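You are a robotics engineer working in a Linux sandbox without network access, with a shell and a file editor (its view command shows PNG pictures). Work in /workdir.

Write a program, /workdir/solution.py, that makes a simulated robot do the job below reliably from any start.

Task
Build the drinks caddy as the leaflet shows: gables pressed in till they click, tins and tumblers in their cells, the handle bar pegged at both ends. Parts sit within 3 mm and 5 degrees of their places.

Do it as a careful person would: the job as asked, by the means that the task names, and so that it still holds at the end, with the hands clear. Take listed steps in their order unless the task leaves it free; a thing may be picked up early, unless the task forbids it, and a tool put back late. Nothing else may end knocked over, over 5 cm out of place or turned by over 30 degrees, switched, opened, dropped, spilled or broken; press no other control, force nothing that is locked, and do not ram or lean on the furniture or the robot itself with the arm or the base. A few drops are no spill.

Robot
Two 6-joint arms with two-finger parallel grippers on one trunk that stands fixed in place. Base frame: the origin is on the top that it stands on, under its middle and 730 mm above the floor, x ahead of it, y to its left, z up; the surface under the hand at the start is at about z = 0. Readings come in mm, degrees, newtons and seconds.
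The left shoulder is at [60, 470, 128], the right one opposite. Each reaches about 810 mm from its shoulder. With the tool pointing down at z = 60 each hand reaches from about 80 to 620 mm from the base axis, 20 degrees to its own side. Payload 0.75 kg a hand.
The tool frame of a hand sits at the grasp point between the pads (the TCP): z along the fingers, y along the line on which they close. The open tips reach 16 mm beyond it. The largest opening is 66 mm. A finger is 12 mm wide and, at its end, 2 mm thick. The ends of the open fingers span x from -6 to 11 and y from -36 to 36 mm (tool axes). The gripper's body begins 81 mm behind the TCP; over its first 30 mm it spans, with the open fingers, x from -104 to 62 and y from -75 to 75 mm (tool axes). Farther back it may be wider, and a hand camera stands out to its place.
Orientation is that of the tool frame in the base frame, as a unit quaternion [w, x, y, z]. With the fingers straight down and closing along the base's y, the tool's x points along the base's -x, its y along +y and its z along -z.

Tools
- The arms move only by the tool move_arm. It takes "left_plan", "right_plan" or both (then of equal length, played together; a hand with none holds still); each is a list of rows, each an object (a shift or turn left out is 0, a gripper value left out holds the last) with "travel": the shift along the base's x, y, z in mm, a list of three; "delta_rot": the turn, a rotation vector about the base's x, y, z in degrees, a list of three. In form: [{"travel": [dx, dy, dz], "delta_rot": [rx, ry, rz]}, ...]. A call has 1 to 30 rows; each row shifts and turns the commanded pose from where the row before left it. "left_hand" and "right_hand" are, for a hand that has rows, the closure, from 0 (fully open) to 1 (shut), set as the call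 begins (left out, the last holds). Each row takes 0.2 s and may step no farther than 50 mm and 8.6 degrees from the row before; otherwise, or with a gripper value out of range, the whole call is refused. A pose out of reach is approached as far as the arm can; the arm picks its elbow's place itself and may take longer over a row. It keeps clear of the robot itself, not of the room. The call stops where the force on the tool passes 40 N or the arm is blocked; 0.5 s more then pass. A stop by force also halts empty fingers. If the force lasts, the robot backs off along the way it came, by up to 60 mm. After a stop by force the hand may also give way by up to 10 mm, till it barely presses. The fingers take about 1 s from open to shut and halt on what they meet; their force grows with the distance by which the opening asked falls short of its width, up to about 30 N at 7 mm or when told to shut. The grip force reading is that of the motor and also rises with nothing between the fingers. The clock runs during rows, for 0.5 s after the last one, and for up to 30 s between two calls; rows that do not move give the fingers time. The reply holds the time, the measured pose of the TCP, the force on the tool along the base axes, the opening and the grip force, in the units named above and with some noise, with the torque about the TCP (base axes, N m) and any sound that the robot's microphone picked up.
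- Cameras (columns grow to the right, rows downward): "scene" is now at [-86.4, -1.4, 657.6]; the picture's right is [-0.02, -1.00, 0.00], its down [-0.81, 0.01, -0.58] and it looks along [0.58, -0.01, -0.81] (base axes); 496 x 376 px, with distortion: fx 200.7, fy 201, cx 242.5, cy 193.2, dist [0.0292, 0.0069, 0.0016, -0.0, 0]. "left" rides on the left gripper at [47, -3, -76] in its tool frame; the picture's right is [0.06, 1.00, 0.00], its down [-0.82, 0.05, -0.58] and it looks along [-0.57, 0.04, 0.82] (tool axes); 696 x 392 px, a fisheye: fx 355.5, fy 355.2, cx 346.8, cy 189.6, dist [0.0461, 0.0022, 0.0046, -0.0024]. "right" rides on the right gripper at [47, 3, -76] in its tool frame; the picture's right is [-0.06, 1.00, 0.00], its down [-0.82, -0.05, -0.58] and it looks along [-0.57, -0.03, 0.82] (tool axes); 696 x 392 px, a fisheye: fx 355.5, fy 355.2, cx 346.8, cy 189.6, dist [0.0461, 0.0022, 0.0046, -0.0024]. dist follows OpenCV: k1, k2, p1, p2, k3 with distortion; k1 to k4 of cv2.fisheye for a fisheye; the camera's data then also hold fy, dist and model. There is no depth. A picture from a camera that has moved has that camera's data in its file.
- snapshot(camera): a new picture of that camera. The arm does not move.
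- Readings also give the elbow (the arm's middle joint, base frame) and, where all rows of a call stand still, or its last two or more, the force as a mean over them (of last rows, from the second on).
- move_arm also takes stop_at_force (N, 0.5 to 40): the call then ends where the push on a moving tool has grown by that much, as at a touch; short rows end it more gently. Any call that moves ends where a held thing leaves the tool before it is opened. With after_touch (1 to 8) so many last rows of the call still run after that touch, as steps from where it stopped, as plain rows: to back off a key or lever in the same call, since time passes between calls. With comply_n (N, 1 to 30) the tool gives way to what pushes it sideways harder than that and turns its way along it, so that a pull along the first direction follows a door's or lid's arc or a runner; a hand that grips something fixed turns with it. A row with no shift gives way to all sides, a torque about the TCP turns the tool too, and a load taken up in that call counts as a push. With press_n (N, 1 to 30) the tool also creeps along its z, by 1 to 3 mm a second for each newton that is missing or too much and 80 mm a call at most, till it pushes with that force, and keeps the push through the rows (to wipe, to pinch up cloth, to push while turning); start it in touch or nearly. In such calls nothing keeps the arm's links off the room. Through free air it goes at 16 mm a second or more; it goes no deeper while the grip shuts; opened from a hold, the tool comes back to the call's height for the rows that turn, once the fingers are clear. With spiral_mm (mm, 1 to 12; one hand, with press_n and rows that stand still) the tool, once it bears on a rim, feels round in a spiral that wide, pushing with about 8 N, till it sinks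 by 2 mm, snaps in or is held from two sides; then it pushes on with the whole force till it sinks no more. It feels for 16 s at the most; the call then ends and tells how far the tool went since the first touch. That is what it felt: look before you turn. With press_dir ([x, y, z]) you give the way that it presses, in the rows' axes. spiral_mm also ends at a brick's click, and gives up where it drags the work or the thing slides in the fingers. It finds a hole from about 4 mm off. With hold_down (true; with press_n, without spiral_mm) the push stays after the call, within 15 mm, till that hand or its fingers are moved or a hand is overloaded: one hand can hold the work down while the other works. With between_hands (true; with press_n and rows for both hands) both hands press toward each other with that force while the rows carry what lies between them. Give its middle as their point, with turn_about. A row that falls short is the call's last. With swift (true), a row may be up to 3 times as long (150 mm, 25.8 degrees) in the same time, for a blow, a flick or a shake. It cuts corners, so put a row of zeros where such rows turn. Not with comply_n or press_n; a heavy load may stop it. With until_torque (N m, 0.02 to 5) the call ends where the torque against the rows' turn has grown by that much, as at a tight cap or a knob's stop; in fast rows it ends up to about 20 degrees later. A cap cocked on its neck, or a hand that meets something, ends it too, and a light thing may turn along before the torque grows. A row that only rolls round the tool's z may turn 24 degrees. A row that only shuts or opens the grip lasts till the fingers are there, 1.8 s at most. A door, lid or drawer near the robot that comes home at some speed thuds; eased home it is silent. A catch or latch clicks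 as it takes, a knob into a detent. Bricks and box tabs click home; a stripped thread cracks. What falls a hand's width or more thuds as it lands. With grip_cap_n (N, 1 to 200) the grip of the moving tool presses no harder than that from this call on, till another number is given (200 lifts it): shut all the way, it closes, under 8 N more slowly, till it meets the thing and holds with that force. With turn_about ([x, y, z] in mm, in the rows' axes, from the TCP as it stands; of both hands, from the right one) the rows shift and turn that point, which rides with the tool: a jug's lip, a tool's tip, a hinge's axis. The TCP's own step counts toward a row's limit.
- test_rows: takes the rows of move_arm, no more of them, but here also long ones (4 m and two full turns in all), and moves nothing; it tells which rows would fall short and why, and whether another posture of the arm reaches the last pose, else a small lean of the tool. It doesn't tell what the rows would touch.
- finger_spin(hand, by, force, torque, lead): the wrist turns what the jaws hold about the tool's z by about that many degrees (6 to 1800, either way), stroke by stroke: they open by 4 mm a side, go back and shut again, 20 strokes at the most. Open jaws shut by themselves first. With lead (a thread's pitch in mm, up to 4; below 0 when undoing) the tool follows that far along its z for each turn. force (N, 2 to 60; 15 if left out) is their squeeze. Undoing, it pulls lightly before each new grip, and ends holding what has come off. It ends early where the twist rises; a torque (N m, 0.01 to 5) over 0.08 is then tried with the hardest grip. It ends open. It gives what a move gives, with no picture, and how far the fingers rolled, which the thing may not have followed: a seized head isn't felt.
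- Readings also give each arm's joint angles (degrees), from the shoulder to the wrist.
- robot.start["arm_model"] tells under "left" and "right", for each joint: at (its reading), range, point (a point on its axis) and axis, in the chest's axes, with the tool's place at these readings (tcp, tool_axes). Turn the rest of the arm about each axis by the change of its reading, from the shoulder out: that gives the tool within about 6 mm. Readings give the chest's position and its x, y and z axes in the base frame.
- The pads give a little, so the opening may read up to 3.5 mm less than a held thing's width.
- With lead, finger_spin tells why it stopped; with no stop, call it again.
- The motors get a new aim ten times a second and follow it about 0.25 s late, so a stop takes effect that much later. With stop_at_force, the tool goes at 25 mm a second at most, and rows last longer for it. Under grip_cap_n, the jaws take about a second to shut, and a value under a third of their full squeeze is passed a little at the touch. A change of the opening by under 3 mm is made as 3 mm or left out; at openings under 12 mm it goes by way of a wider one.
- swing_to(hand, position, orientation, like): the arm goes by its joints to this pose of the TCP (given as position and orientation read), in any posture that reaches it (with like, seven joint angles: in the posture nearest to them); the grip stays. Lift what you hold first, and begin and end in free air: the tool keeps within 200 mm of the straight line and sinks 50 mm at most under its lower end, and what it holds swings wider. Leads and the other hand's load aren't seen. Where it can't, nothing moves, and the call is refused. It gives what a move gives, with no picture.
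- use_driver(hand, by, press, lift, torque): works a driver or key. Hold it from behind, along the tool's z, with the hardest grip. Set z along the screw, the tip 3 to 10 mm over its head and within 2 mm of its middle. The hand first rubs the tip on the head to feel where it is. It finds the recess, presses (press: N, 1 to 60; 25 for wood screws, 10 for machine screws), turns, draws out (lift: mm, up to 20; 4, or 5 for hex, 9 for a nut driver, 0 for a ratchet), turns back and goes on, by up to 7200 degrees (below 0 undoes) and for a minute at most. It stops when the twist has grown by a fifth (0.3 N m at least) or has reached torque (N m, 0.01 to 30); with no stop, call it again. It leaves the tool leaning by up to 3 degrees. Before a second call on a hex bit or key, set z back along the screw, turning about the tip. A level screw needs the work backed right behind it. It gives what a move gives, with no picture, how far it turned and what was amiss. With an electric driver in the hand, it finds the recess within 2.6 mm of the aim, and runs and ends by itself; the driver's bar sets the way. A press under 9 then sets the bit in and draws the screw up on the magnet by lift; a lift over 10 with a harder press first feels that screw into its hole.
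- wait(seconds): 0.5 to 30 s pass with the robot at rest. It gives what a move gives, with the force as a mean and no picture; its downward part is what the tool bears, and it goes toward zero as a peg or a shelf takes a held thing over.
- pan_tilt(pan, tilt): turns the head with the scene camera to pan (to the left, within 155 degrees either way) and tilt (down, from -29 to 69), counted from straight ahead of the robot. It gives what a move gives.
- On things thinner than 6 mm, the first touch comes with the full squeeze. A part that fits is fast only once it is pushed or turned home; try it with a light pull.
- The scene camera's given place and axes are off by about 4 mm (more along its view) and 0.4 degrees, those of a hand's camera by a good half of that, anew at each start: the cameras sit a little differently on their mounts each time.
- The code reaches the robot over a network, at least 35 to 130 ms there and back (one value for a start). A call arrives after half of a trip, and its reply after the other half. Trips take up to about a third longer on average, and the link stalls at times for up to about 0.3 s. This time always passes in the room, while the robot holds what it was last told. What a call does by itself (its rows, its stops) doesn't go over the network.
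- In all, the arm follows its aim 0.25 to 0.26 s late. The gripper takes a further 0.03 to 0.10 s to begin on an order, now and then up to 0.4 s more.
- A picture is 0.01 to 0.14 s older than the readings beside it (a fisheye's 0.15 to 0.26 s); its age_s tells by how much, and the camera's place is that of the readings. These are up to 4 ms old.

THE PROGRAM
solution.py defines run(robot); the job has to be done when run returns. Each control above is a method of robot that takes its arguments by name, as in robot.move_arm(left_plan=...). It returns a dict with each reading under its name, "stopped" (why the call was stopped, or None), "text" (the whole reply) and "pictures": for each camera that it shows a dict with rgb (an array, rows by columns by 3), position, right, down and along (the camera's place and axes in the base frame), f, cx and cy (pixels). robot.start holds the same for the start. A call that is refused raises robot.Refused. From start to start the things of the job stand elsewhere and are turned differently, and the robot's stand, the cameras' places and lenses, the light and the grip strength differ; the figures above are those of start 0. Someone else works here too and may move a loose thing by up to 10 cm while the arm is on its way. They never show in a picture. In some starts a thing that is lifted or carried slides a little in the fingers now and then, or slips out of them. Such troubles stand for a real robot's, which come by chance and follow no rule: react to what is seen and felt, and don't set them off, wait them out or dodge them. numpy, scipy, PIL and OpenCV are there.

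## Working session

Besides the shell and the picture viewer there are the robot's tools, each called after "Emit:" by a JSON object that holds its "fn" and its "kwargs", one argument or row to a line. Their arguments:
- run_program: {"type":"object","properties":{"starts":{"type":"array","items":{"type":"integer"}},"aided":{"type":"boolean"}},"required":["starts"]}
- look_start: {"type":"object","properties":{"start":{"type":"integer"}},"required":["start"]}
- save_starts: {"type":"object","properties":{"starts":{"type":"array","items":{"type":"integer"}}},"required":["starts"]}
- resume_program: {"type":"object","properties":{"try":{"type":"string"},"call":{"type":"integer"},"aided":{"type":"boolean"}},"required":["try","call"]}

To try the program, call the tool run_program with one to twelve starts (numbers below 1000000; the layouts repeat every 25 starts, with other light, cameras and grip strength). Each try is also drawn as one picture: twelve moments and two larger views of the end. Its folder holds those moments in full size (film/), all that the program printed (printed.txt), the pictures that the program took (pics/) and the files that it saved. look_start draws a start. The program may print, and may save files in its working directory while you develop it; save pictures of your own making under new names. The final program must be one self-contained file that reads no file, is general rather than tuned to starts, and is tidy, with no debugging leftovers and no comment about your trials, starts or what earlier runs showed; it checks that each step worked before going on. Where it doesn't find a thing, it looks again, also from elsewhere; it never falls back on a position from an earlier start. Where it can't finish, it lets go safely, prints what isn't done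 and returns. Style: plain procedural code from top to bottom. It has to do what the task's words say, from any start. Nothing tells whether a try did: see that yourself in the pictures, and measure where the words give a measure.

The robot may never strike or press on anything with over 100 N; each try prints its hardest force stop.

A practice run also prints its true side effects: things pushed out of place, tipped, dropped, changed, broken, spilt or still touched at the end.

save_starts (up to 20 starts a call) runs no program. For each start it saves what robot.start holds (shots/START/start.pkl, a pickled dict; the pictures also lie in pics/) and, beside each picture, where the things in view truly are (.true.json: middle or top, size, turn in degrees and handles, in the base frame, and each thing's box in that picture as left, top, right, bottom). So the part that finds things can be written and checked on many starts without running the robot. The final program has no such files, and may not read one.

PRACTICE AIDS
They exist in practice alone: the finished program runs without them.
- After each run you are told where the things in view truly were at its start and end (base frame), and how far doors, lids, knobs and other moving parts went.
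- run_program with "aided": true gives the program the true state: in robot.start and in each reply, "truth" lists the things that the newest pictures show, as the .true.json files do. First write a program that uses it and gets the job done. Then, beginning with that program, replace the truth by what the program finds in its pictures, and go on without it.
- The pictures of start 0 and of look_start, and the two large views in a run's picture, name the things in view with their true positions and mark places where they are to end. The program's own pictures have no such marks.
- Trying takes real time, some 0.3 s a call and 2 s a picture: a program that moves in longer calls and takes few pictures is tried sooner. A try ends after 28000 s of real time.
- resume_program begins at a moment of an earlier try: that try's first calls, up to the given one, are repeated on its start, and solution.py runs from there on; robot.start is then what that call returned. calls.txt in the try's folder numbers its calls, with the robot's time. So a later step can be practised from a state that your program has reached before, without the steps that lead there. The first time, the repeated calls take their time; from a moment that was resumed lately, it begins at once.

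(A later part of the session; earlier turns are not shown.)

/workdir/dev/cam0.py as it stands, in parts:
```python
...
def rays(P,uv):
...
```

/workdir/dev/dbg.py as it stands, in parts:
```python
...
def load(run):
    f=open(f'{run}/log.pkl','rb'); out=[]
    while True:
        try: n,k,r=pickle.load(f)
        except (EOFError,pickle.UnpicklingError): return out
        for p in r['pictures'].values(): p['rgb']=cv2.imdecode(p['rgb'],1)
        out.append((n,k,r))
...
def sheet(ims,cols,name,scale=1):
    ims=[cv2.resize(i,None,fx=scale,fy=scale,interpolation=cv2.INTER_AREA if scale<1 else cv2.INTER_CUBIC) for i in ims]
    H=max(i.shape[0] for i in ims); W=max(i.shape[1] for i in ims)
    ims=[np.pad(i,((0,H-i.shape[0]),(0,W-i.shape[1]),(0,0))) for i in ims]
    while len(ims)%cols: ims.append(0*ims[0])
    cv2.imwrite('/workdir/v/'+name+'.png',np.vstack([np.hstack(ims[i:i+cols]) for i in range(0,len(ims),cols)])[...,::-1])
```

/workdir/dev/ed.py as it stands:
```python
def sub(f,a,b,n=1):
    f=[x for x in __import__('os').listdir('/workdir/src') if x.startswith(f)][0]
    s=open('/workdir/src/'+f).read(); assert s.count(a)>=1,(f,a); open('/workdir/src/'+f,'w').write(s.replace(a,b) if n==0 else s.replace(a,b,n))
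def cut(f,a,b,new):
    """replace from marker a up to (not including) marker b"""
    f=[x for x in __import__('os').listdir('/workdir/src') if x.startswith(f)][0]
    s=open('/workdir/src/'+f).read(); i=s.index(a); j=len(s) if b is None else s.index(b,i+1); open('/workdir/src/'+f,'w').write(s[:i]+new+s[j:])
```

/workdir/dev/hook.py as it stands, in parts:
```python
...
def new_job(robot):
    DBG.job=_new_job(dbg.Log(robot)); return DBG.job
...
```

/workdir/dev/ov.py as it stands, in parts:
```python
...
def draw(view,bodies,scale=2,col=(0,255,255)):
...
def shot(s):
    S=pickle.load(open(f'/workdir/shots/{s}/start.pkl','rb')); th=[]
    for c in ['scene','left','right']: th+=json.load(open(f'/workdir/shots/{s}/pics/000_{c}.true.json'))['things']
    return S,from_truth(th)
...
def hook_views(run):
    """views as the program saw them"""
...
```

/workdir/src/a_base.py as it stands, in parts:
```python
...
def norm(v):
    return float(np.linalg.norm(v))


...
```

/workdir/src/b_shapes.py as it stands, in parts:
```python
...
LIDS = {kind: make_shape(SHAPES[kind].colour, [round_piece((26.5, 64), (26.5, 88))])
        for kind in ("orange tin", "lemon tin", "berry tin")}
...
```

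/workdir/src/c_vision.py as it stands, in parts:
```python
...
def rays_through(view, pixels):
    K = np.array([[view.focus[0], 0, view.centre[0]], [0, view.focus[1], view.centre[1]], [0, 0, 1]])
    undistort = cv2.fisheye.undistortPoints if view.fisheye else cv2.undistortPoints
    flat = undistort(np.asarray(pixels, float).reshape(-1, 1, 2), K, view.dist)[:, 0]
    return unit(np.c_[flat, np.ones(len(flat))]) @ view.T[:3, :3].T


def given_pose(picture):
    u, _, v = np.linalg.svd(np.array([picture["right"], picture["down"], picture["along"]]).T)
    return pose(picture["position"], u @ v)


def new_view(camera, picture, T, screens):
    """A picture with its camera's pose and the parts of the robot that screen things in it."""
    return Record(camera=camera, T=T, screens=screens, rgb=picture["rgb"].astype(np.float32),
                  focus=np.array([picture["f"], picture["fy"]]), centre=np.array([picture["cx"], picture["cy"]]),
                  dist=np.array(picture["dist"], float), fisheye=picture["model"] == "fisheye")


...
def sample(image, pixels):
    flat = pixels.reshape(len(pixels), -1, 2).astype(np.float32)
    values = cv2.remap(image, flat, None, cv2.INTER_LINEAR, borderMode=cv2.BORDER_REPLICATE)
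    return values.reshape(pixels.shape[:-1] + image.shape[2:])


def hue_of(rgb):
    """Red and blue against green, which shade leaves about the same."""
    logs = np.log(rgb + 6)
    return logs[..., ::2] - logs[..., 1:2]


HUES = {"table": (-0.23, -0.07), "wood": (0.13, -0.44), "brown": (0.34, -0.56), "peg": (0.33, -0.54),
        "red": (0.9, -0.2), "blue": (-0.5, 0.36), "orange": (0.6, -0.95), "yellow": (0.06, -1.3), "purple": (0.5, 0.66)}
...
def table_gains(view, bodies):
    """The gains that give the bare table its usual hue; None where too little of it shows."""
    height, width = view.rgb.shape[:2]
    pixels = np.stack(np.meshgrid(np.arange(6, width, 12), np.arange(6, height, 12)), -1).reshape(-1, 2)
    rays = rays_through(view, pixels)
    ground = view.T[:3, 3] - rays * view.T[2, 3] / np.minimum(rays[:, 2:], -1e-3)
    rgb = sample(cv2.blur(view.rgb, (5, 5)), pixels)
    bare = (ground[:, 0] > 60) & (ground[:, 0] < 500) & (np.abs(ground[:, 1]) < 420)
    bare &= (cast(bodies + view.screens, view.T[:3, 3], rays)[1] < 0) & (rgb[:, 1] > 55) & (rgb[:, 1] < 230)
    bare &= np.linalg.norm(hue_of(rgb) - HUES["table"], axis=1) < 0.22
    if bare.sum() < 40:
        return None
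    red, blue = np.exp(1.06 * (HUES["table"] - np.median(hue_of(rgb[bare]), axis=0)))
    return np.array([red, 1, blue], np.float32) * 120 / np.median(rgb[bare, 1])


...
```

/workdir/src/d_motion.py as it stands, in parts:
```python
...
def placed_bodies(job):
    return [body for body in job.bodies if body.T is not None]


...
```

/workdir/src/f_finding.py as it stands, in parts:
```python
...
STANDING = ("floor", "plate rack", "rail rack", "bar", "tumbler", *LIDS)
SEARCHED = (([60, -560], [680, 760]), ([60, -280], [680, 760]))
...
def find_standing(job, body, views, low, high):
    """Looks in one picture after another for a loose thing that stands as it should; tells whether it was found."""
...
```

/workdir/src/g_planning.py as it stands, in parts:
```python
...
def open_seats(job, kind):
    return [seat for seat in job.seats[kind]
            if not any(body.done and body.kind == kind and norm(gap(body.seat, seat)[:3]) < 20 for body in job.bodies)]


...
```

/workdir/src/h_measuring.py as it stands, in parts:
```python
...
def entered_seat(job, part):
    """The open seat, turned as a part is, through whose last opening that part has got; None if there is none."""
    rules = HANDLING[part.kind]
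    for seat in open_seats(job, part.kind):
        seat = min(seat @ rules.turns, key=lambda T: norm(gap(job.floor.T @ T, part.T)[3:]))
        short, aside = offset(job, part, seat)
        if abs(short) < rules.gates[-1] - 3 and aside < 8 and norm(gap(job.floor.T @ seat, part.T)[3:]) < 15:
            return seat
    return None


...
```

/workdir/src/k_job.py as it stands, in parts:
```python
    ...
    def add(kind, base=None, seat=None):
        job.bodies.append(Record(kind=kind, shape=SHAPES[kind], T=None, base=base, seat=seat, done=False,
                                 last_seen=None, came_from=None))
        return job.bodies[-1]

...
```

View /workdir/v/s150.png

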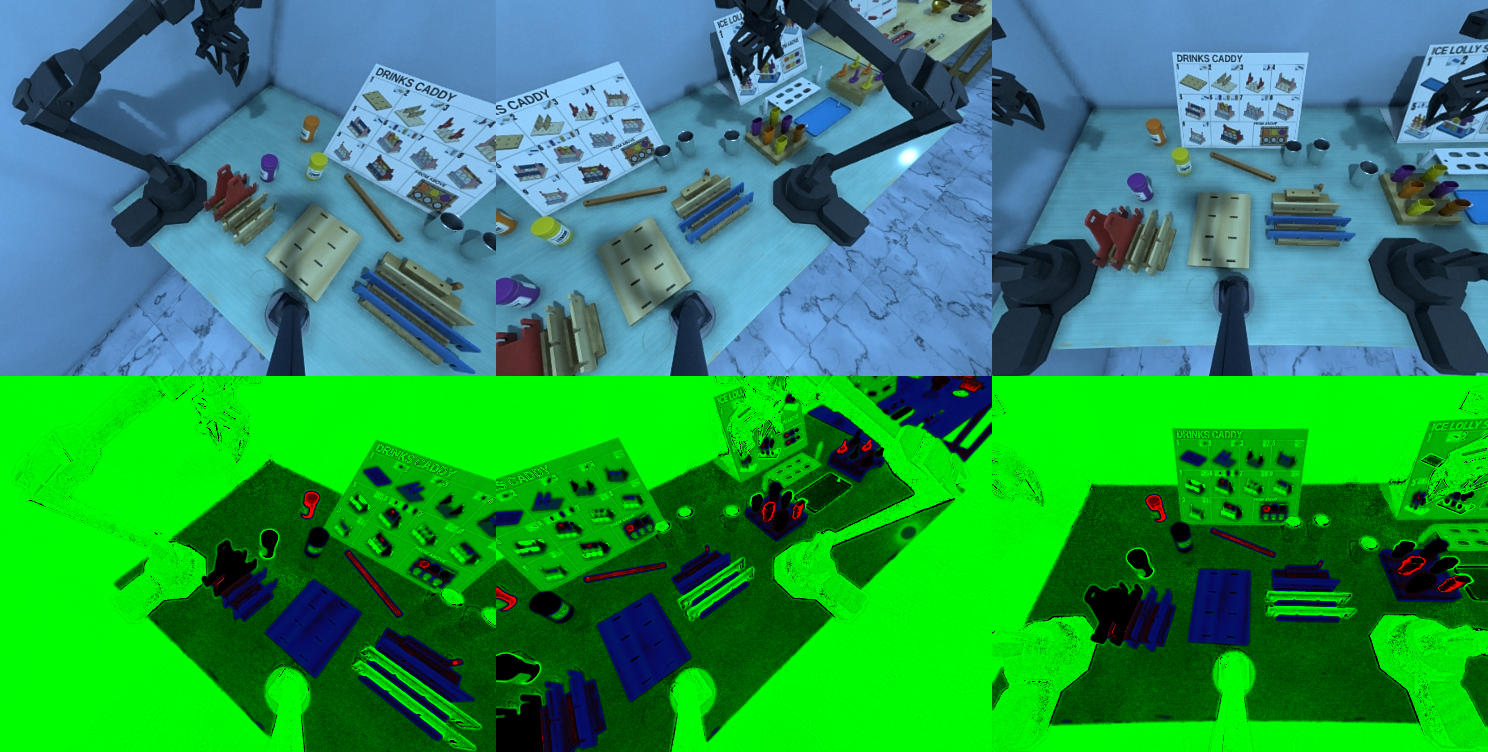

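```bash
cd /workdir && cat > /tmp/a.py <<'E'
import sys; sys.path.insert(0,'/workdir/dev')
from ov import *
import glob
from PIL import Image
rows=[]
seen=set()
for d in sorted(glob.glob('/workdir/runs/*_start*'))[::-1]+sorted(glob.glob('/workdir/shots/*')):
    s=int(d.split('start')[-1].split('/')[-1].split('_')[0]) if 'runs' in d else int(d.split('/')[-1])
    if s in seen or not os.path.exists(d+'/pics/000_scene.png') or 'resum' in d: continue
    seen.add(s); r=[s]
    for c in ['scene','left','right']:
        J=json.load(open(f'{d}/pics/000_{c}.json')); J['rgb']=np.array(Image.open(f'{d}/pics/000_{c}.png').convert('RGB'))
        J=J.get('camera',J) if isinstance(J.get('camera'),dict) else J
        try: v=new_view(c,J,given_pose(J),[])
        except Exception as e: print(J.keys()); raise
        h,w=v.rgb.shape[:2]; px=np.stack(np.meshgrid(np.arange(6,w,12),np.arange(6,h,12)),-1).reshape(-1,2); rays=rays_through(v,px)
        g=v.T[:3,3]-rays*v.T[2,3]/np.minimum(rays[:,2:],-1e-3); rgb=sample(cv2.blur(v.rgb,(5,5)),px)
        b=(g[:,0]>60)&(g[:,0]<500)&(abs(g[:,1])<420)&(rgb[:,1]>55)&(rgb[:,1]<230)
        H=hue_of(rgb[b]); m=np.median(H,0)
        for _ in range(3): k=np.linalg.norm(H-m,axis=1)<.1; m=np.median(H[k],0)
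        r+=[*(m-HUES['table']),np.median(rgb[b][k,1]),k.mean()]
    rows.append(r)
R=np.array(rows); np.set_printoptions(precision=2,suppress=True,linewidth=200)
print(len(R)); print(R.min(0)); print(R.max(0)); print(R.std(0))
n=np.linalg.norm(R[:,1:].reshape(-1,3,4)[...,:2],axis=2).max(1)
print(R[np.argsort(-n)[:8]])
E
python /tmp/a.py
```

```text
94
[ 0.   -0.23 -0.09 79.2   0.01 -0.09 -0.1  87.08  0.5  -0.1  -0.11 91.06  0.48]
[151.     0.19   0.14 161.56   0.77   0.08   0.07 171.46   0.86   0.11   0.07 146.54   0.98]
[52.28  0.05  0.04 13.6   0.07  0.03  0.04 13.88  0.09  0.04  0.04 13.07  0.13]
[[150.    -0.23   0.14 118.08   0.61  -0.03   0.02 111.92   0.86  -0.02   0.01  91.06   0.91]
 [  1.     0.19   0.01  86.36   0.01  -0.09   0.05 102.16   0.57  -0.03  -0.   110.26   0.73]
 [  6.     0.13  -0.08 105.88   0.64   0.02  -0.04 112.28   0.69   0.02  -0.06 119.52   0.87]
 [  9.     0.04  -0.04 108.4    0.66   0.05  -0.05 112.44   0.74   0.11  -0.09 122.4    0.98]
 [ 78.     0.04  -0.09 110.4    0.69   0.05  -0.1  114.88   0.67   0.08  -0.11 109.1    0.91]
 [104.    -0.1    0.08 118.92   0.66  -0.04   0.05 106.12   0.66  -0.04   0.03 112.2    0.77]
 [ 22.     0.08  -0.07 122.64   0.69   0.08  -0.07 105.64   0.69   0.1   -0.08 132.12   0.67]
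 [ 17.     0.05  -0.08 139.44   0.59   0.07  -0.1  131.08   0.78  -0.    -0.05 133.84   0.98]]
```

```bash
cd /workdir && cat > /tmp/e.py <<'E'
import sys; sys.path.insert(0,'/workdir/dev')
from ed import *
sub('c_','''    bare &= np.linalg.norm(hue_of(rgb) - HUES["table"], axis=1) < 0.22
    if bare.sum() < 40:
        return None
    red, blue = np.exp(1.06 * (HUES["table"] - np.median(hue_of(rgb[bare]), axis=0)))
    return np.array([red, 1, blue], np.float32) * 120 / np.median(rgb[bare, 1])
''','''    rgb = rgb[bare & (np.linalg.norm(hue_of(rgb) - HUES["table"], axis=1) < 0.42)]
    unlike = np.linalg.norm(hue_of(rgb[::8, None]) - hue_of(rgb), axis=2)
    if (unlike < 0.2).sum(1).max(initial=0) < 40:
        return None
    rgb = rgb[unlike[np.argmax((unlike < 0.06).sum(1))] < 0.2]
    red, blue = np.exp(1.06 * (HUES["table"] - np.median(hue_of(rgb), axis=0)))
    return np.array([red, 1, blue], np.float32) * 120 / np.median(rgb[:, 1])
''')
sub('h_','''    for seat in open_seats(job, part.kind):
        seat = min(''','''    for seat in open_seats(job, part.kind) if job.floor.T is not None else ():
        seat = min(''')
E
python /tmp/e.py; cat > /tmp/a.py <<'E'
import sys; sys.path.insert(0,'/workdir/dev')
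from ov import *
V=hook_views('/workdir/runs/046_start150')[:3][::-1]
S,B=shot(0); job=new_job(Record(start=S))
for v in V:
    v.rgb=v.raw['rgb'].astype(np.float32); g=table_gains(v,[]); print(g); v.rgb*=g
for body in job.bodies:
    if body.T is None and body.base is None and body.kind in STANDING:
        print(body.kind, find_standing(job, body, V, *SEARCHED[body.kind in LIDS]), None if body.T is None else body.T[:3,3].round())
print([(b.kind,b.T[:3,3].round().tolist()) for b in B if b.kind in STANDING])
ims=[draw(v,placed_bodies(job),1) for v in V]
sheet(ims,3,'s150')
E
python /tmp/a.py
```

```text
[1.27 1.01 0.87]
[1.28 1.01 0.87]
[1.33 1.05 0.9 ]
floor True [197.  39.  12.]
plate rack True [145. 265.   0.]
rail rack True [ 246. -208.    0.]
bar True [426. -24.   8.]
orange tin True [549. 282.  -0.]
lemon tin True [414. 173.  -0.]
berry tin True [311. 288.  -0.]
tumbler True [ 454. -282.   -0.]
tumbler True [ 360. -406.   -0.]
tumbler True [ 448. -191.   -0.]
[('floor', [196.0, 36.0, 12.0]), ('bar', [425.0, -28.0, 8.0]), ('orange tin', [554.0, 280.0, 0.0]), ('tumbler', [448.0, -196.0, 0.0]), ('lemon tin', [416.0, 171.0, 0.0]), ('tumbler', [453.0, -287.0, 0.0]), ('berry tin', [312.0, 287.0, 0.0]), ('tumbler', [358.0, -410.0, 0.0]), ('rail rack', [245.0, -211.0, 0.0]), ('plate rack', [145.0, 264.0, 0.0])]
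```

View /workdir/v/s150.png

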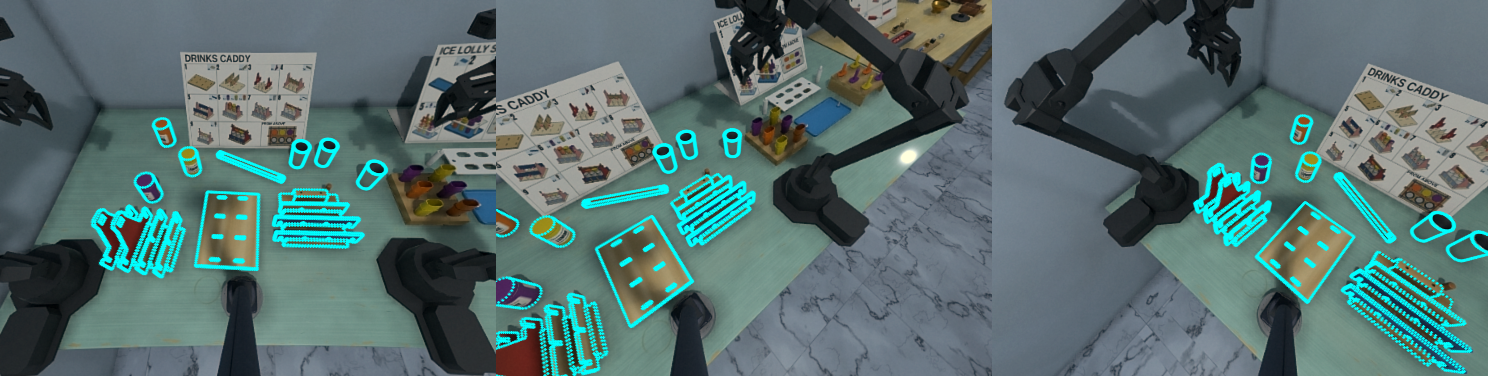

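```bash
cd /workdir && cat runs/046_start146/printed.txt | head -20; ls runs/046_start146/*.pkl; ./tl 046_start146 "side rail" 2 70 | cut -c1-220
```

```text
Trying again: the side rail slipped out of the fingers.
Trying again: the fingers did not get the side rail.
Trying again: the fingers did not get the side rail.
Trying again: the fingers did not get the side rail.
Trying again: the rail rack is gone from its place.
FAILED Trouble('no arm can get at the side rail')
runs/046_start146/cp_137.pkl
runs/046_start146/cp_169.pkl
runs/046_start146/cp_219.pkl
runs/046_start146/cp_252.pkl
runs/046_start146/cp_262.pkl
runs/046_start146/cp_351.pkl
runs/046_start146/cp_431.pkl
runs/046_start146/cp_536.pkl
runs/046_start146/cp_54.pkl
runs/046_start146/cp_619.pkl
runs/046_start146/cp_647.pkl
runs/046_start146/cp_90.pkl
runs/046_start146/log.pkl
[252 539] after [214 -1 -119]
[252 539] ==== side rail
[252 539] plan (right, 16) 0.1s
[254 544] fit 72 confirm ra:46 si:82 si:74 all:64 err 2.9 firm 0.53
[256 547] fit 73 confirm ra:38 si:84 si:81 all:63 err 2.3 firm 0.45
[256 547] grasp side rail right 6 [201.5 -292.2 11.6] lean 1 tool [-0.01 -0 -1 ]
[261 555] got [0.5 -0 -1 -0 -0.2 0 ] 4.9
[262 558] STOP stopped in row 8 (right hand): the held thing left the tool; the commanded pose is now the measured one
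[262 558] TROUBLE side rail the side rail slipped out of the fingers [pick_up, take, go, follow]
[266 565] patch [202 -292 80] side rail False
[281 602] patch [225 -295 25] side rail False
[285 620] patch [273 -708 25] side rail False
[293 643] patch [210 -221 25] side rail False
[297 660] patch [222 -368 25] side rail False
[303 678] patch [219 -269 25] side rail False
[327 730] patch [227 -340 25] side rail False
[340 767] ==== side rail
[340 767] plan (right, 14) 0.0s
[342 772] fit 81 confirm ra:31 si:69 all:45 err 3.9 firm 0.29
[344 778] fit 82 confirm ra:33 si:54 all:39 err 1.6 firm 0.25
[344 778] grasp side rail right 6 [247.1 -287.8 12.4] lean 6 tool [-0.11 -0.01 -0.99]
[351 797] TROUBLE side rail the fingers did not get the side rail [pick_up, take, seize, grasp]
[355 803] patch [202 -292 80] side rail False
[369 835] patch [226 -293 25] side rail False
[373 852] patch [273 -708 25] side rail False
[383 878] patch [208 -225 25] side rail False
[393 904] patch [229 -346 25] side rail False
[420 953] ==== side rail
[420 953] plan (right, 17) 0.1s
[422 956] fit 88 confirm ra:31 si:44 all:36 err 1.0 firm 0.14
[424 962] fit 89 confirm ra:30 si:55 all:37 err 1.1 firm 0.22
[424 962] grasp side rail right 6 [249.2 -287.7 12.7] lean 7 tool [-0.14 0.24 -0.96]
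[431 982] TROUBLE side rail the fingers did not get the side rail [pick_up, take, seize, grasp]
[445 1004] patch [202 -292 80] side rail False
[459 1035] patch [230 -291 25] side rail False
[463 1052] patch [271 -707 25] side rail False
[475 1082] patch [235 -356 25] side rail False
[481 1101] patch [216 -194 25] side rail False
[495 1133] patch [223 -237 25] side rail False
[509 1168] patch [224 -265 25] side rail False
[519 1193] patch [231 -384 25] side rail False
[523 1211] patch [246 -716 25] side rail False
[525 1225] ==== side rail
[525 1225] plan (right, 20) 0.1s
[527 1231] fit 99 confirm ra:32 si:71 all:46 err 0.7 firm 0.30
[527 1231] fit 100 confirm ra:32 si:71 all:46 err 0.7 firm 0.27
[529 1238] fit 101 confirm ra:23 si:81 all:39 err 1.3 firm 0.29
[529 1238] grasp side rail right 6 [252 -283.8 12.1] lean 5 tool [-0.09 -0 -1 ]
[536 1259] TROUBLE side rail the fingers did not get the side rail [pick_up, take, seize, grasp]
[540 1264] patch [202 -292 80] side rail False
[554 1295] patch [231 -289 25] side rail False
[558 1311] patch [273 -707 25] side rail False
[570 1340] patch [235 -356 25] side rail False
[580 1365] patch [224 -324 25] side rail False
[584 1385] patch [229 -715 25] side rail False
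[594 1410] patch [213 -231 25] side rail False
[602 1432] patch [216 -182 25] side rail False
[617 1466] ==== side rail
[617 1466] plan (right, 21) 0.1s
[619 1470] fit 110 confirm ra:29 si:39 all:33 err 0.6 firm 0.15
[619 1470] TROUBLE side rail the rail rack is gone from its place [pick_up, take, seize, confirm]
[633 1497] patch [202 -292 80] side rail False
[647 1526] patch [232 -290 25] side rail (([203., -288., 28]), ([0.96, 0.09, 0.27]))
[647 1526] ==== side rail
[647 1526] plan None 1.5s
[647 1526] TROUBLE side rail no arm can get at the side rail [pick_up]
[647 1526] Traceback (most recent call last):
<run_path>.Trouble: no arm can get at the side rail

[648 1540] cpu 453.166815817
```

```bash
cd /workdir && cat src/d_motion.py | sed -n 1,215p
```

```text
# ---------------------------------------------------------------- moving
#
# Each joint rests somewhere in a band round its command: it trails by its friction and hangs by its
# share of the weight. The commands lead by that much, and a Kalman filter learns the amounts:
# sag (6), friction (6) and the error of the book-kept command (6).

SAG = np.array([0.0, 1.25, 0.25, 0.0, 0.17, 0.0])
FRICTION = np.array([0.12, 1.15, 0.4, 0.08, 0.2, 0.12])
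LAG_SPREAD = np.r_[0.1, 0.3, 0.2, 0.2, 0.2, 0.1, 0.2 * FRICTION, 3, 3, 6, 0.5, 0.5, 0.5]
SCATTER = np.array([0.55, 0.55, 0.55, 0.12, 0.12, 0.12])
COMPLIANCE = np.array([0.24, 0.26, 0.2, 0.8, 0.55, 1.0])
FULL_OPENING = 66.0


def new_arm(hand, reading):
    q = read_joints(hand, reading)
    arm = Record(hand=hand, q=q, lag=np.r_[SAG, FRICTION, np.zeros(6)], lag_cov=np.diag(LAG_SPREAD ** 2),
                 base=np.eye(4), offsets=np.zeros(6), mount=np.eye(4),
                 camera=inverse(forward(hand, q)) @ given_pose(reading["pictures"][hand]),
                 opening=reading[hand + "_grip_width"], force=np.zeros(3), holds=None, hold=None, grip=None)
    lose_command(arm)
    return arm


def tool(arm, q=None):
    """Where the tool truly is, or would be at other joint readings."""
    return arm.base @ forward(arm.hand, (arm.q if q is None else q) + arm.offsets)


def postures(arm, poses):
    """The joint readings for true poses."""
    return solve_joints(arm.hand, inverse(arm.base) @ poses) - arm.offsets


def joints_for(arm, T, spare=0.0):
    """The joint readings for a pose; None unless it lies within reach with that many degrees to spare."""
    q = postures(arm, T)
    return q if spare_of(q) > spare else None


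def arm_bodies(arm, q=None):
    joints = chain(arm.hand, arm.q if q is None else q)[1]
    links = [link_body(joints[0] * [1, 1, 0], joints[0], 75), link_body(joints[0], joints[2], 50),
             link_body(joints[2], joints[3], 50)]
    return gripper_bodies(tool(arm, q), arm.opening) + links


def carry(arm):
    if arm.holds:
        arm.holds.T = tool(arm) @ inverse(arm.grip)


def take_reading(job, reading):
    for arm in job.arms.values():
        arm.q = read_joints(arm.hand, reading)
        arm.opening = reading[arm.hand + "_grip_width"]
        arm.force = np.array(reading[arm.hand + "_force"])
        carry(arm)
    job.clicked |= "snap" in str(reading.get("heard"))
    return reading


def weight_shares(q):
    """How each joint's sag and friction compare with those at a middling reach."""
    lever = (0.55 * math.sin(math.radians(q[1] + 11)) + 0.45 * math.sin(math.radians(q[1] + q[2]))) / 0.75
    return np.array([1, lever, 1, 1, 1, 1]), np.array([1, 0.4 + 0.6 * abs(lever), 1, 1, 1, 1])


def command_for(arm, q, side):
    """The command under which the joints come to rest at q, when they get there from that side."""
    hanging, rubbing = weight_shares(q)
    return moved(forward(arm.hand, q + side * rubbing * arm.lag[6:12] - hanging * arm.lag[:6]), -arm.lag[12:])


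def learn_lag(arm, sliding, distance):
    """Updates the lag model from the joints that were sliding when the arm came to rest."""
    aimed = solve_joints(arm.hand, moved(arm.command, arm.lag[12:]))
    if spare_of(aimed) < -5:
        return
    hanging, rubbing = weight_shares(arm.q)
    to_joints = np.linalg.inv(jacobian(arm.hand, arm.q))
    arm.lag_cov[12:, 12:] += np.diag((0.35 + min(distance, 300) / 90) * SCATTER) ** 2
    H = np.hstack([np.diag(hanging), -np.diag(rubbing * arm.side), to_joints])
    miss = wrap(arm.q - aimed) - H[:, :12] @ arm.lag[:12]
    noise = to_joints * SCATTER ** 2 @ to_joints.T + np.diag(np.where(sliding, 0.03, FRICTION) ** 2)
    gain = arm.lag_cov @ H.T @ np.linalg.inv(H @ arm.lag_cov @ H.T + noise)
    arm.lag = arm.lag + gain @ miss
    arm.lag[6:12] = arm.lag[6:12].clip(0.4 * FRICTION, 2 * FRICTION)
    arm.lag_cov = arm.lag_cov - gain @ H @ arm.lag_cov


def send(job, arm, commands, still=0, **options):
    """Plays a list of commanded poses; returns the last reading."""
    rows, last = [], arm.command
    for command in commands:
        step = gap(last, command)
        count = int(max(norm(step[:3]) / 49, norm(step[3:]) / 8.5)) + 1
        rows += [step / count] * count
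        last = command
    rows += [np.zeros(6)] * still
    for batch in np.array_split(rows, math.ceil(len(rows) / 30)):
        plan = [{"travel": row[:3].tolist(), "delta_rot": row[3:].tolist()} for row in batch]
        reading = take_reading(job, job.robot.move_arm(**{arm.hand + "_plan": plan}, **options))
        for row in batch:
            arm.command = moved(arm.command, row)
        reading["stopped"] = reading["stopped"] or reading.get("cut short")
        if reading["stopped"]:
            lose_command(arm)
            break
    check_hold(job, arm)
    return reading


def check_hold(job, arm):
    if arm.holds and arm.opening < 0.4 * arm.hold.width:
        part, arm.holds = arm.holds, None
        lose(job, part)
        raise Trouble(f"the {part.kind} slipped out of the fingers")


def group_of(job, base):
    """A body with all that stands on or in it."""
    return [base] + [body for body in job.bodies if body.base is base]


def lose(job, body):
    """Forgets where a thing is, with all that it carries."""
    body.last_seen, body.base, body.done = body.last_seen if body.T is None else body.T, None, False
    for part in group_of(job, body):
        part.T = None


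def lose_command(arm):
    """Where the command is not known, it is taken to be the one that holds the arm where it is."""
    arm.side = np.zeros(6)
    arm.lag[12:] = arm.lag_cov[12:, :] = arm.lag_cov[:, 12:] = 0
    arm.lag_cov[12:, 12:] = np.diag(LAG_SPREAD[12:]) ** 2
    arm.command = command_for(arm, arm.q, arm.side)


def eased(size):
    """The shares of a way at which rows end, easing in and out; at full speed it would take size rows."""
    count = math.ceil(size) + (2 if size > 1 else 0)
    speeds = np.minimum(1, np.minimum(np.arange(1, count + 1) / 2, np.arange(count, 0, -1) ** 2 / 6))
    return np.cumsum(speeds) / speeds.sum()


def line(arm, A, B, pace):
    """Joint angles, a row apart, on the straight way from A to B."""
    step = gap(A, B)
    size = max(norm(step[:3]) / pace, norm(step[3:]) / min(7.5, pace / 3), 0.1)
    path = [joints_for(arm, moved(A, step * share)) for share in eased(size)]
    if any(q is None for q in path):
        raise NoWay(f"a pose is out of the {arm.hand} arm's reach")
    return path


def sweep(hand, a, b, pace):
    """Joint angles, a row apart, on the even way from one posture to another."""
    spots = np.array([forward(hand, a + (b - a) * share)[:3, 3] for share in np.linspace(0, 1, 5)])
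    length = np.linalg.norm(np.diff(spots, axis=0), axis=1).sum()
    turned = max(np.abs(b - a).max(), norm(gap(forward(hand, a), forward(hand, b))[3:]))
    return [a + (b - a) * share for share in eased(max(length / pace, turned / 7.5, 0.1))]


def follow(job, arm, path, still=1, free=True, **options):
    """Leads the arm through joint angles. With free, it touches nothing and the lag is learnt."""
    commands, before, start = [], arm.q, arm.q
    for q in path:
        arm.side = (arm.side + (q - before) / (0.03 + 0.1 * FRICTION)).clip(-1, 1)
        commands.append(command_for(arm, q, arm.side))
        before = q
    reading = send(job, arm, commands, still, **options)
    if free and still and not reading["stopped"]:
        learn_lag(arm, (arm.q - start) * arm.side > 0.1, 7 * np.abs(arm.q - start).max())
    return reading


def go(job, arm, target, pace=30, **options):
    return follow(job, arm, line(arm, tool(arm), target, pace), **options)


def bear_on(job, arm, q, force):
    """Pushes on what the tool touches in a posture, leading each joint by as much as it gives under that force."""
    give = COMPLIANCE * (np.degrees(jacobian(arm.hand, q)[:3]).T @ force / 1000)
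    start, end = solve_joints(arm.hand, np.array([arm.command, command_for(arm, q + give, arm.side)]))
    return send(job, arm, [forward(arm.hand, start + (end - start) * share) for share in np.linspace(0.15, 1, 7)], still=3)


def back_off(job, arm, distance):
    """Draws the tool back along its fingers, or as far as the arm can."""
    for share in (1, 0.8, 0.6, 0.4):
        target = tool(arm) @ pose(-share * distance * UP)
        if joints_for(arm, target, 1) is not None:
            return go(job, arm, target, 10, free=False, still=2)


def closure(arm, width):
    return {arm.hand + "_hand": min(1.0, max(0.0, 1 - width / FULL_OPENING))}


def set_opening(job, arm, width, **options):
    return send(job, arm, [], 1, **closure(arm, width), **options)


# ---------------------------------------------------------------- keeping clear

POST = make_shape("dark", [round_piece((60, 0), (60, 30), sides=8), box(-130, 40, -40, 40, 30, 560),
                           box(-200, 20, -110, 110, 540, 780)], 0)
PALM_POINTS = np.vstack([PALM.marks[PALM.marks[:, 2] > -150],
                         [(x, y + x / 4, -68) for x in (-20, -7, 7, 20) for y in range(-64, 65, 13)],
                         [(x + y / 4, y, -82) for x in range(-100, -35, 9) for y in (-12, 0, 12)]])
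LINK_SPOTS = np.linspace(0, 1, 7)[:, None]
```

```bash
cd /workdir && cat > /tmp/a.py <<'E'
import sys; sys.path.insert(0,'/workdir/dev')
from ov import *
V=hook_views('/workdir/runs/046_start146')
sel=[v for v in V if 252<v.call<346]
print([(v.call,v.camera) for v in sel])
def im(v): 
    a=v.rgb.clip(0,255).astype(np.uint8); return a[::-1,::-1].copy() if v.fisheye else a
pick=[v for v in sel if v.fisheye]
sheet([im(v) for v in pick[:4]+pick[-2:]],2,'a')
E
python /tmp/a.py; grep -n "^25[5-9]\|^26[0-3]" runs/046_start146/calls.txt | cut -c1-250
```

```text
[(254, 'right'), (256, 'right'), (264, 'right'), (266, 'right'), (271, 'scene'), (274, 'scene'), (277, 'scene'), (279, 'right'), (281, 'right'), (283, 'right'), (285, 'right'), (287, 'right'), (289, 'right'), (291, 'right'), (293, 'right'), (295, 'right'), (297, 'right'), (299, 'right'), (301, 'right'), (303, 'right'), (305, 'right'), (307, 'right'), (309, 'right'), (311, 'right'), (313, 'right'), (315, 'right'), (317, 'right'), (319, 'right'), (321, 'right'), (323, 'right'), (325, 'right'), (327, 'right'), (329, 'right'), (331, 'right'), (334, 'right'), (336, 'right'), (338, 'right'), (340, 'right'), (342, 'right'), (344, 'right')]
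255:255 547.0 s move_arm
256:256 547.1 s snapshot
257:257 548.6 s move_arm
258:258 550.4 s move_arm
259:259 552.0 s move_arm
260:260 553.6 s move_arm
261:261 554.8 s move_arm
262:262 557.6 s move_arm
263:263 560.9 s move_arm
```

View /workdir/v/a.png

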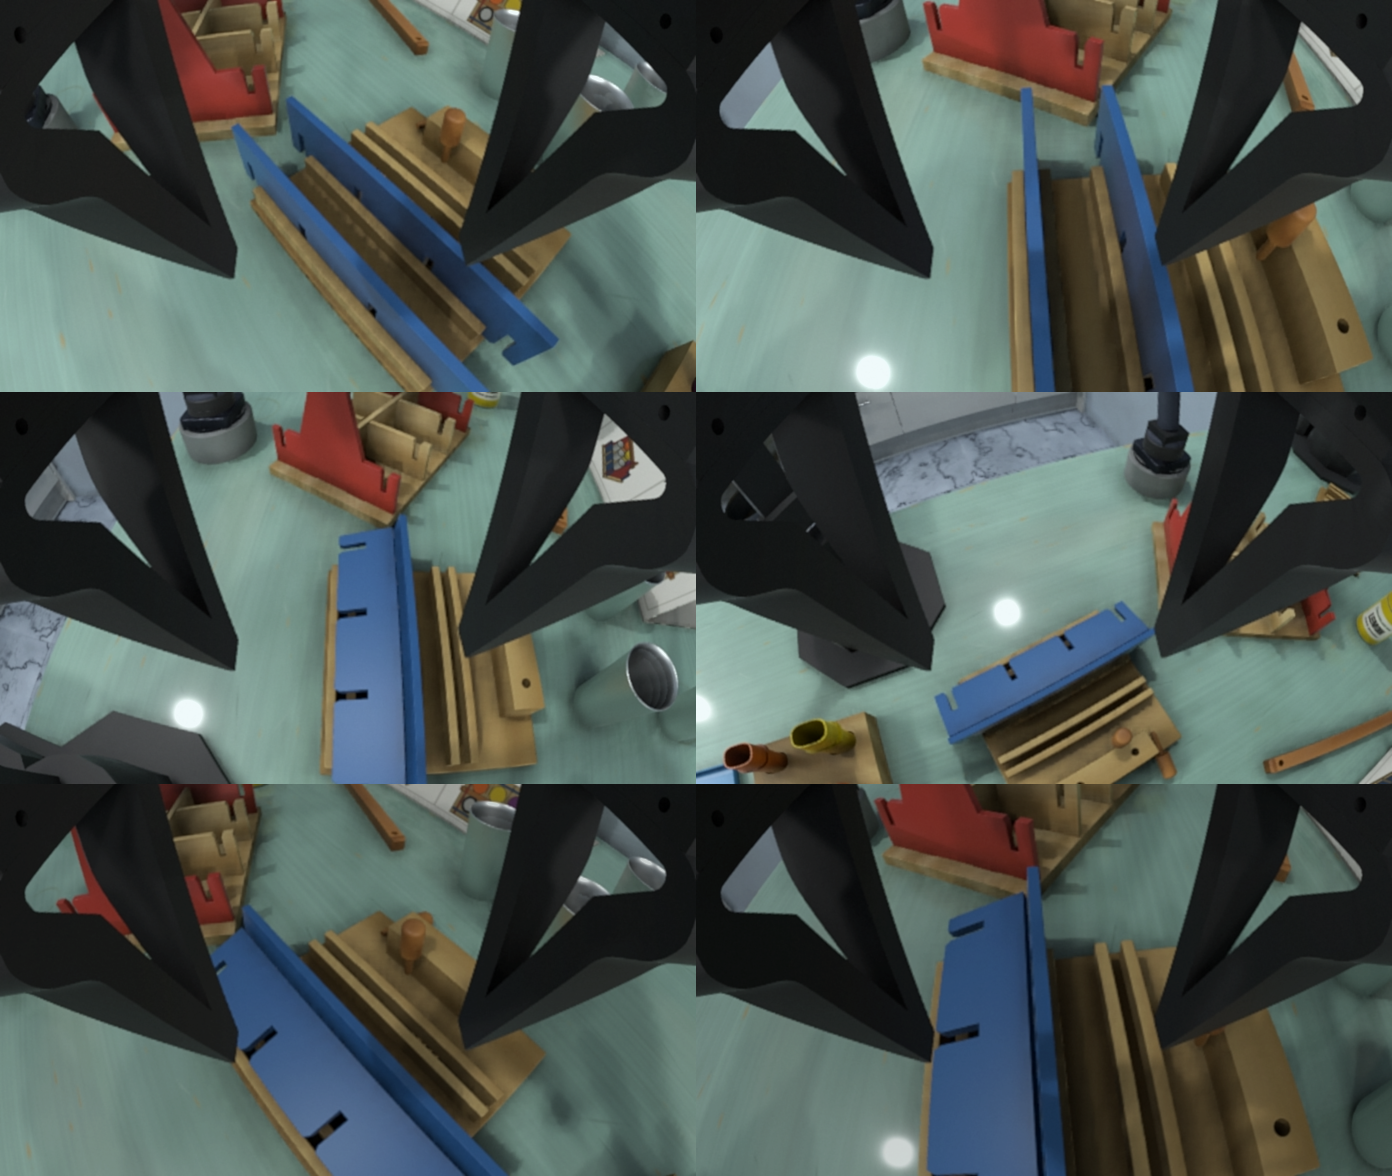

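```bash
cd /workdir && for d in runs/0[2-4]*_start*; do if grep -q "slipped out" $d/log.txt 2>/dev/null; then echo "$(basename $d): $(grep "TROUBLE.*slipped out" $d/log.txt | sed 's/TROUBLE.* the \(.*\) slipped out of the fingers/\1/' | cut -c1-90 | tr '\n' ';') => $(grep -c BUILT $d/log.txt)"; fi; done; ls runs | grep -c "^04[0-6]"; cat dev/hook.py | wc; cat dev/x6.py
```

```text
035_start107: [96 238] divider ['take', 'go', 'follow', 'send']; => 1
039_start103: [344 642] lemon tin ['set_in', 'arrive', 'reach', 'travel']; => 1
039_start104: [65 166] divider ['pick_up', 'take', 'go', 'follow']; => 1
039_start107: [250 525] gable ['get_ready', 'hand_over', 'hand_over', 'reach']; => 1
042_start141: [328 664] side rail ['pick_up', 'take', 'go', 'follow']; => 1
043_start127: [114 276] divider ['pick_up', 'take', 'go', 'follow']; => 1
043_start128: [585 1074] tumbler ['set_in', 'arrive', 'reach', 'travel']; => 1
043_start129: [225 466] middle rail ['pick_up', 'take', 'go', 'follow']; => 1
043_start136: [597 1158] tumbler ['pick_up', 'take', 'go', 'follow']; => 1
046_start139: [247 512] side rail ['set_in', 'arrive', 'reach', 'travel']; => 1
046_start143: [113 285] divider ['pick_up', 'take', 'go', 'follow']; => 1
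046_start146: [262 558] side rail ['pick_up', 'take', 'go', 'follow']; => 1
53
    142     519    7855
MOST_TROUBLES=5
def run(robot):
  try:
    job=start_job(robot); build(job); P('BUILT'); print('BUILT')
  except Exception as e: P(traceback.format_exc()); print('FAILED',repr(e)[:100]); job=DBG.job
  leave(job)
  P('cpu',time.process_time())
```

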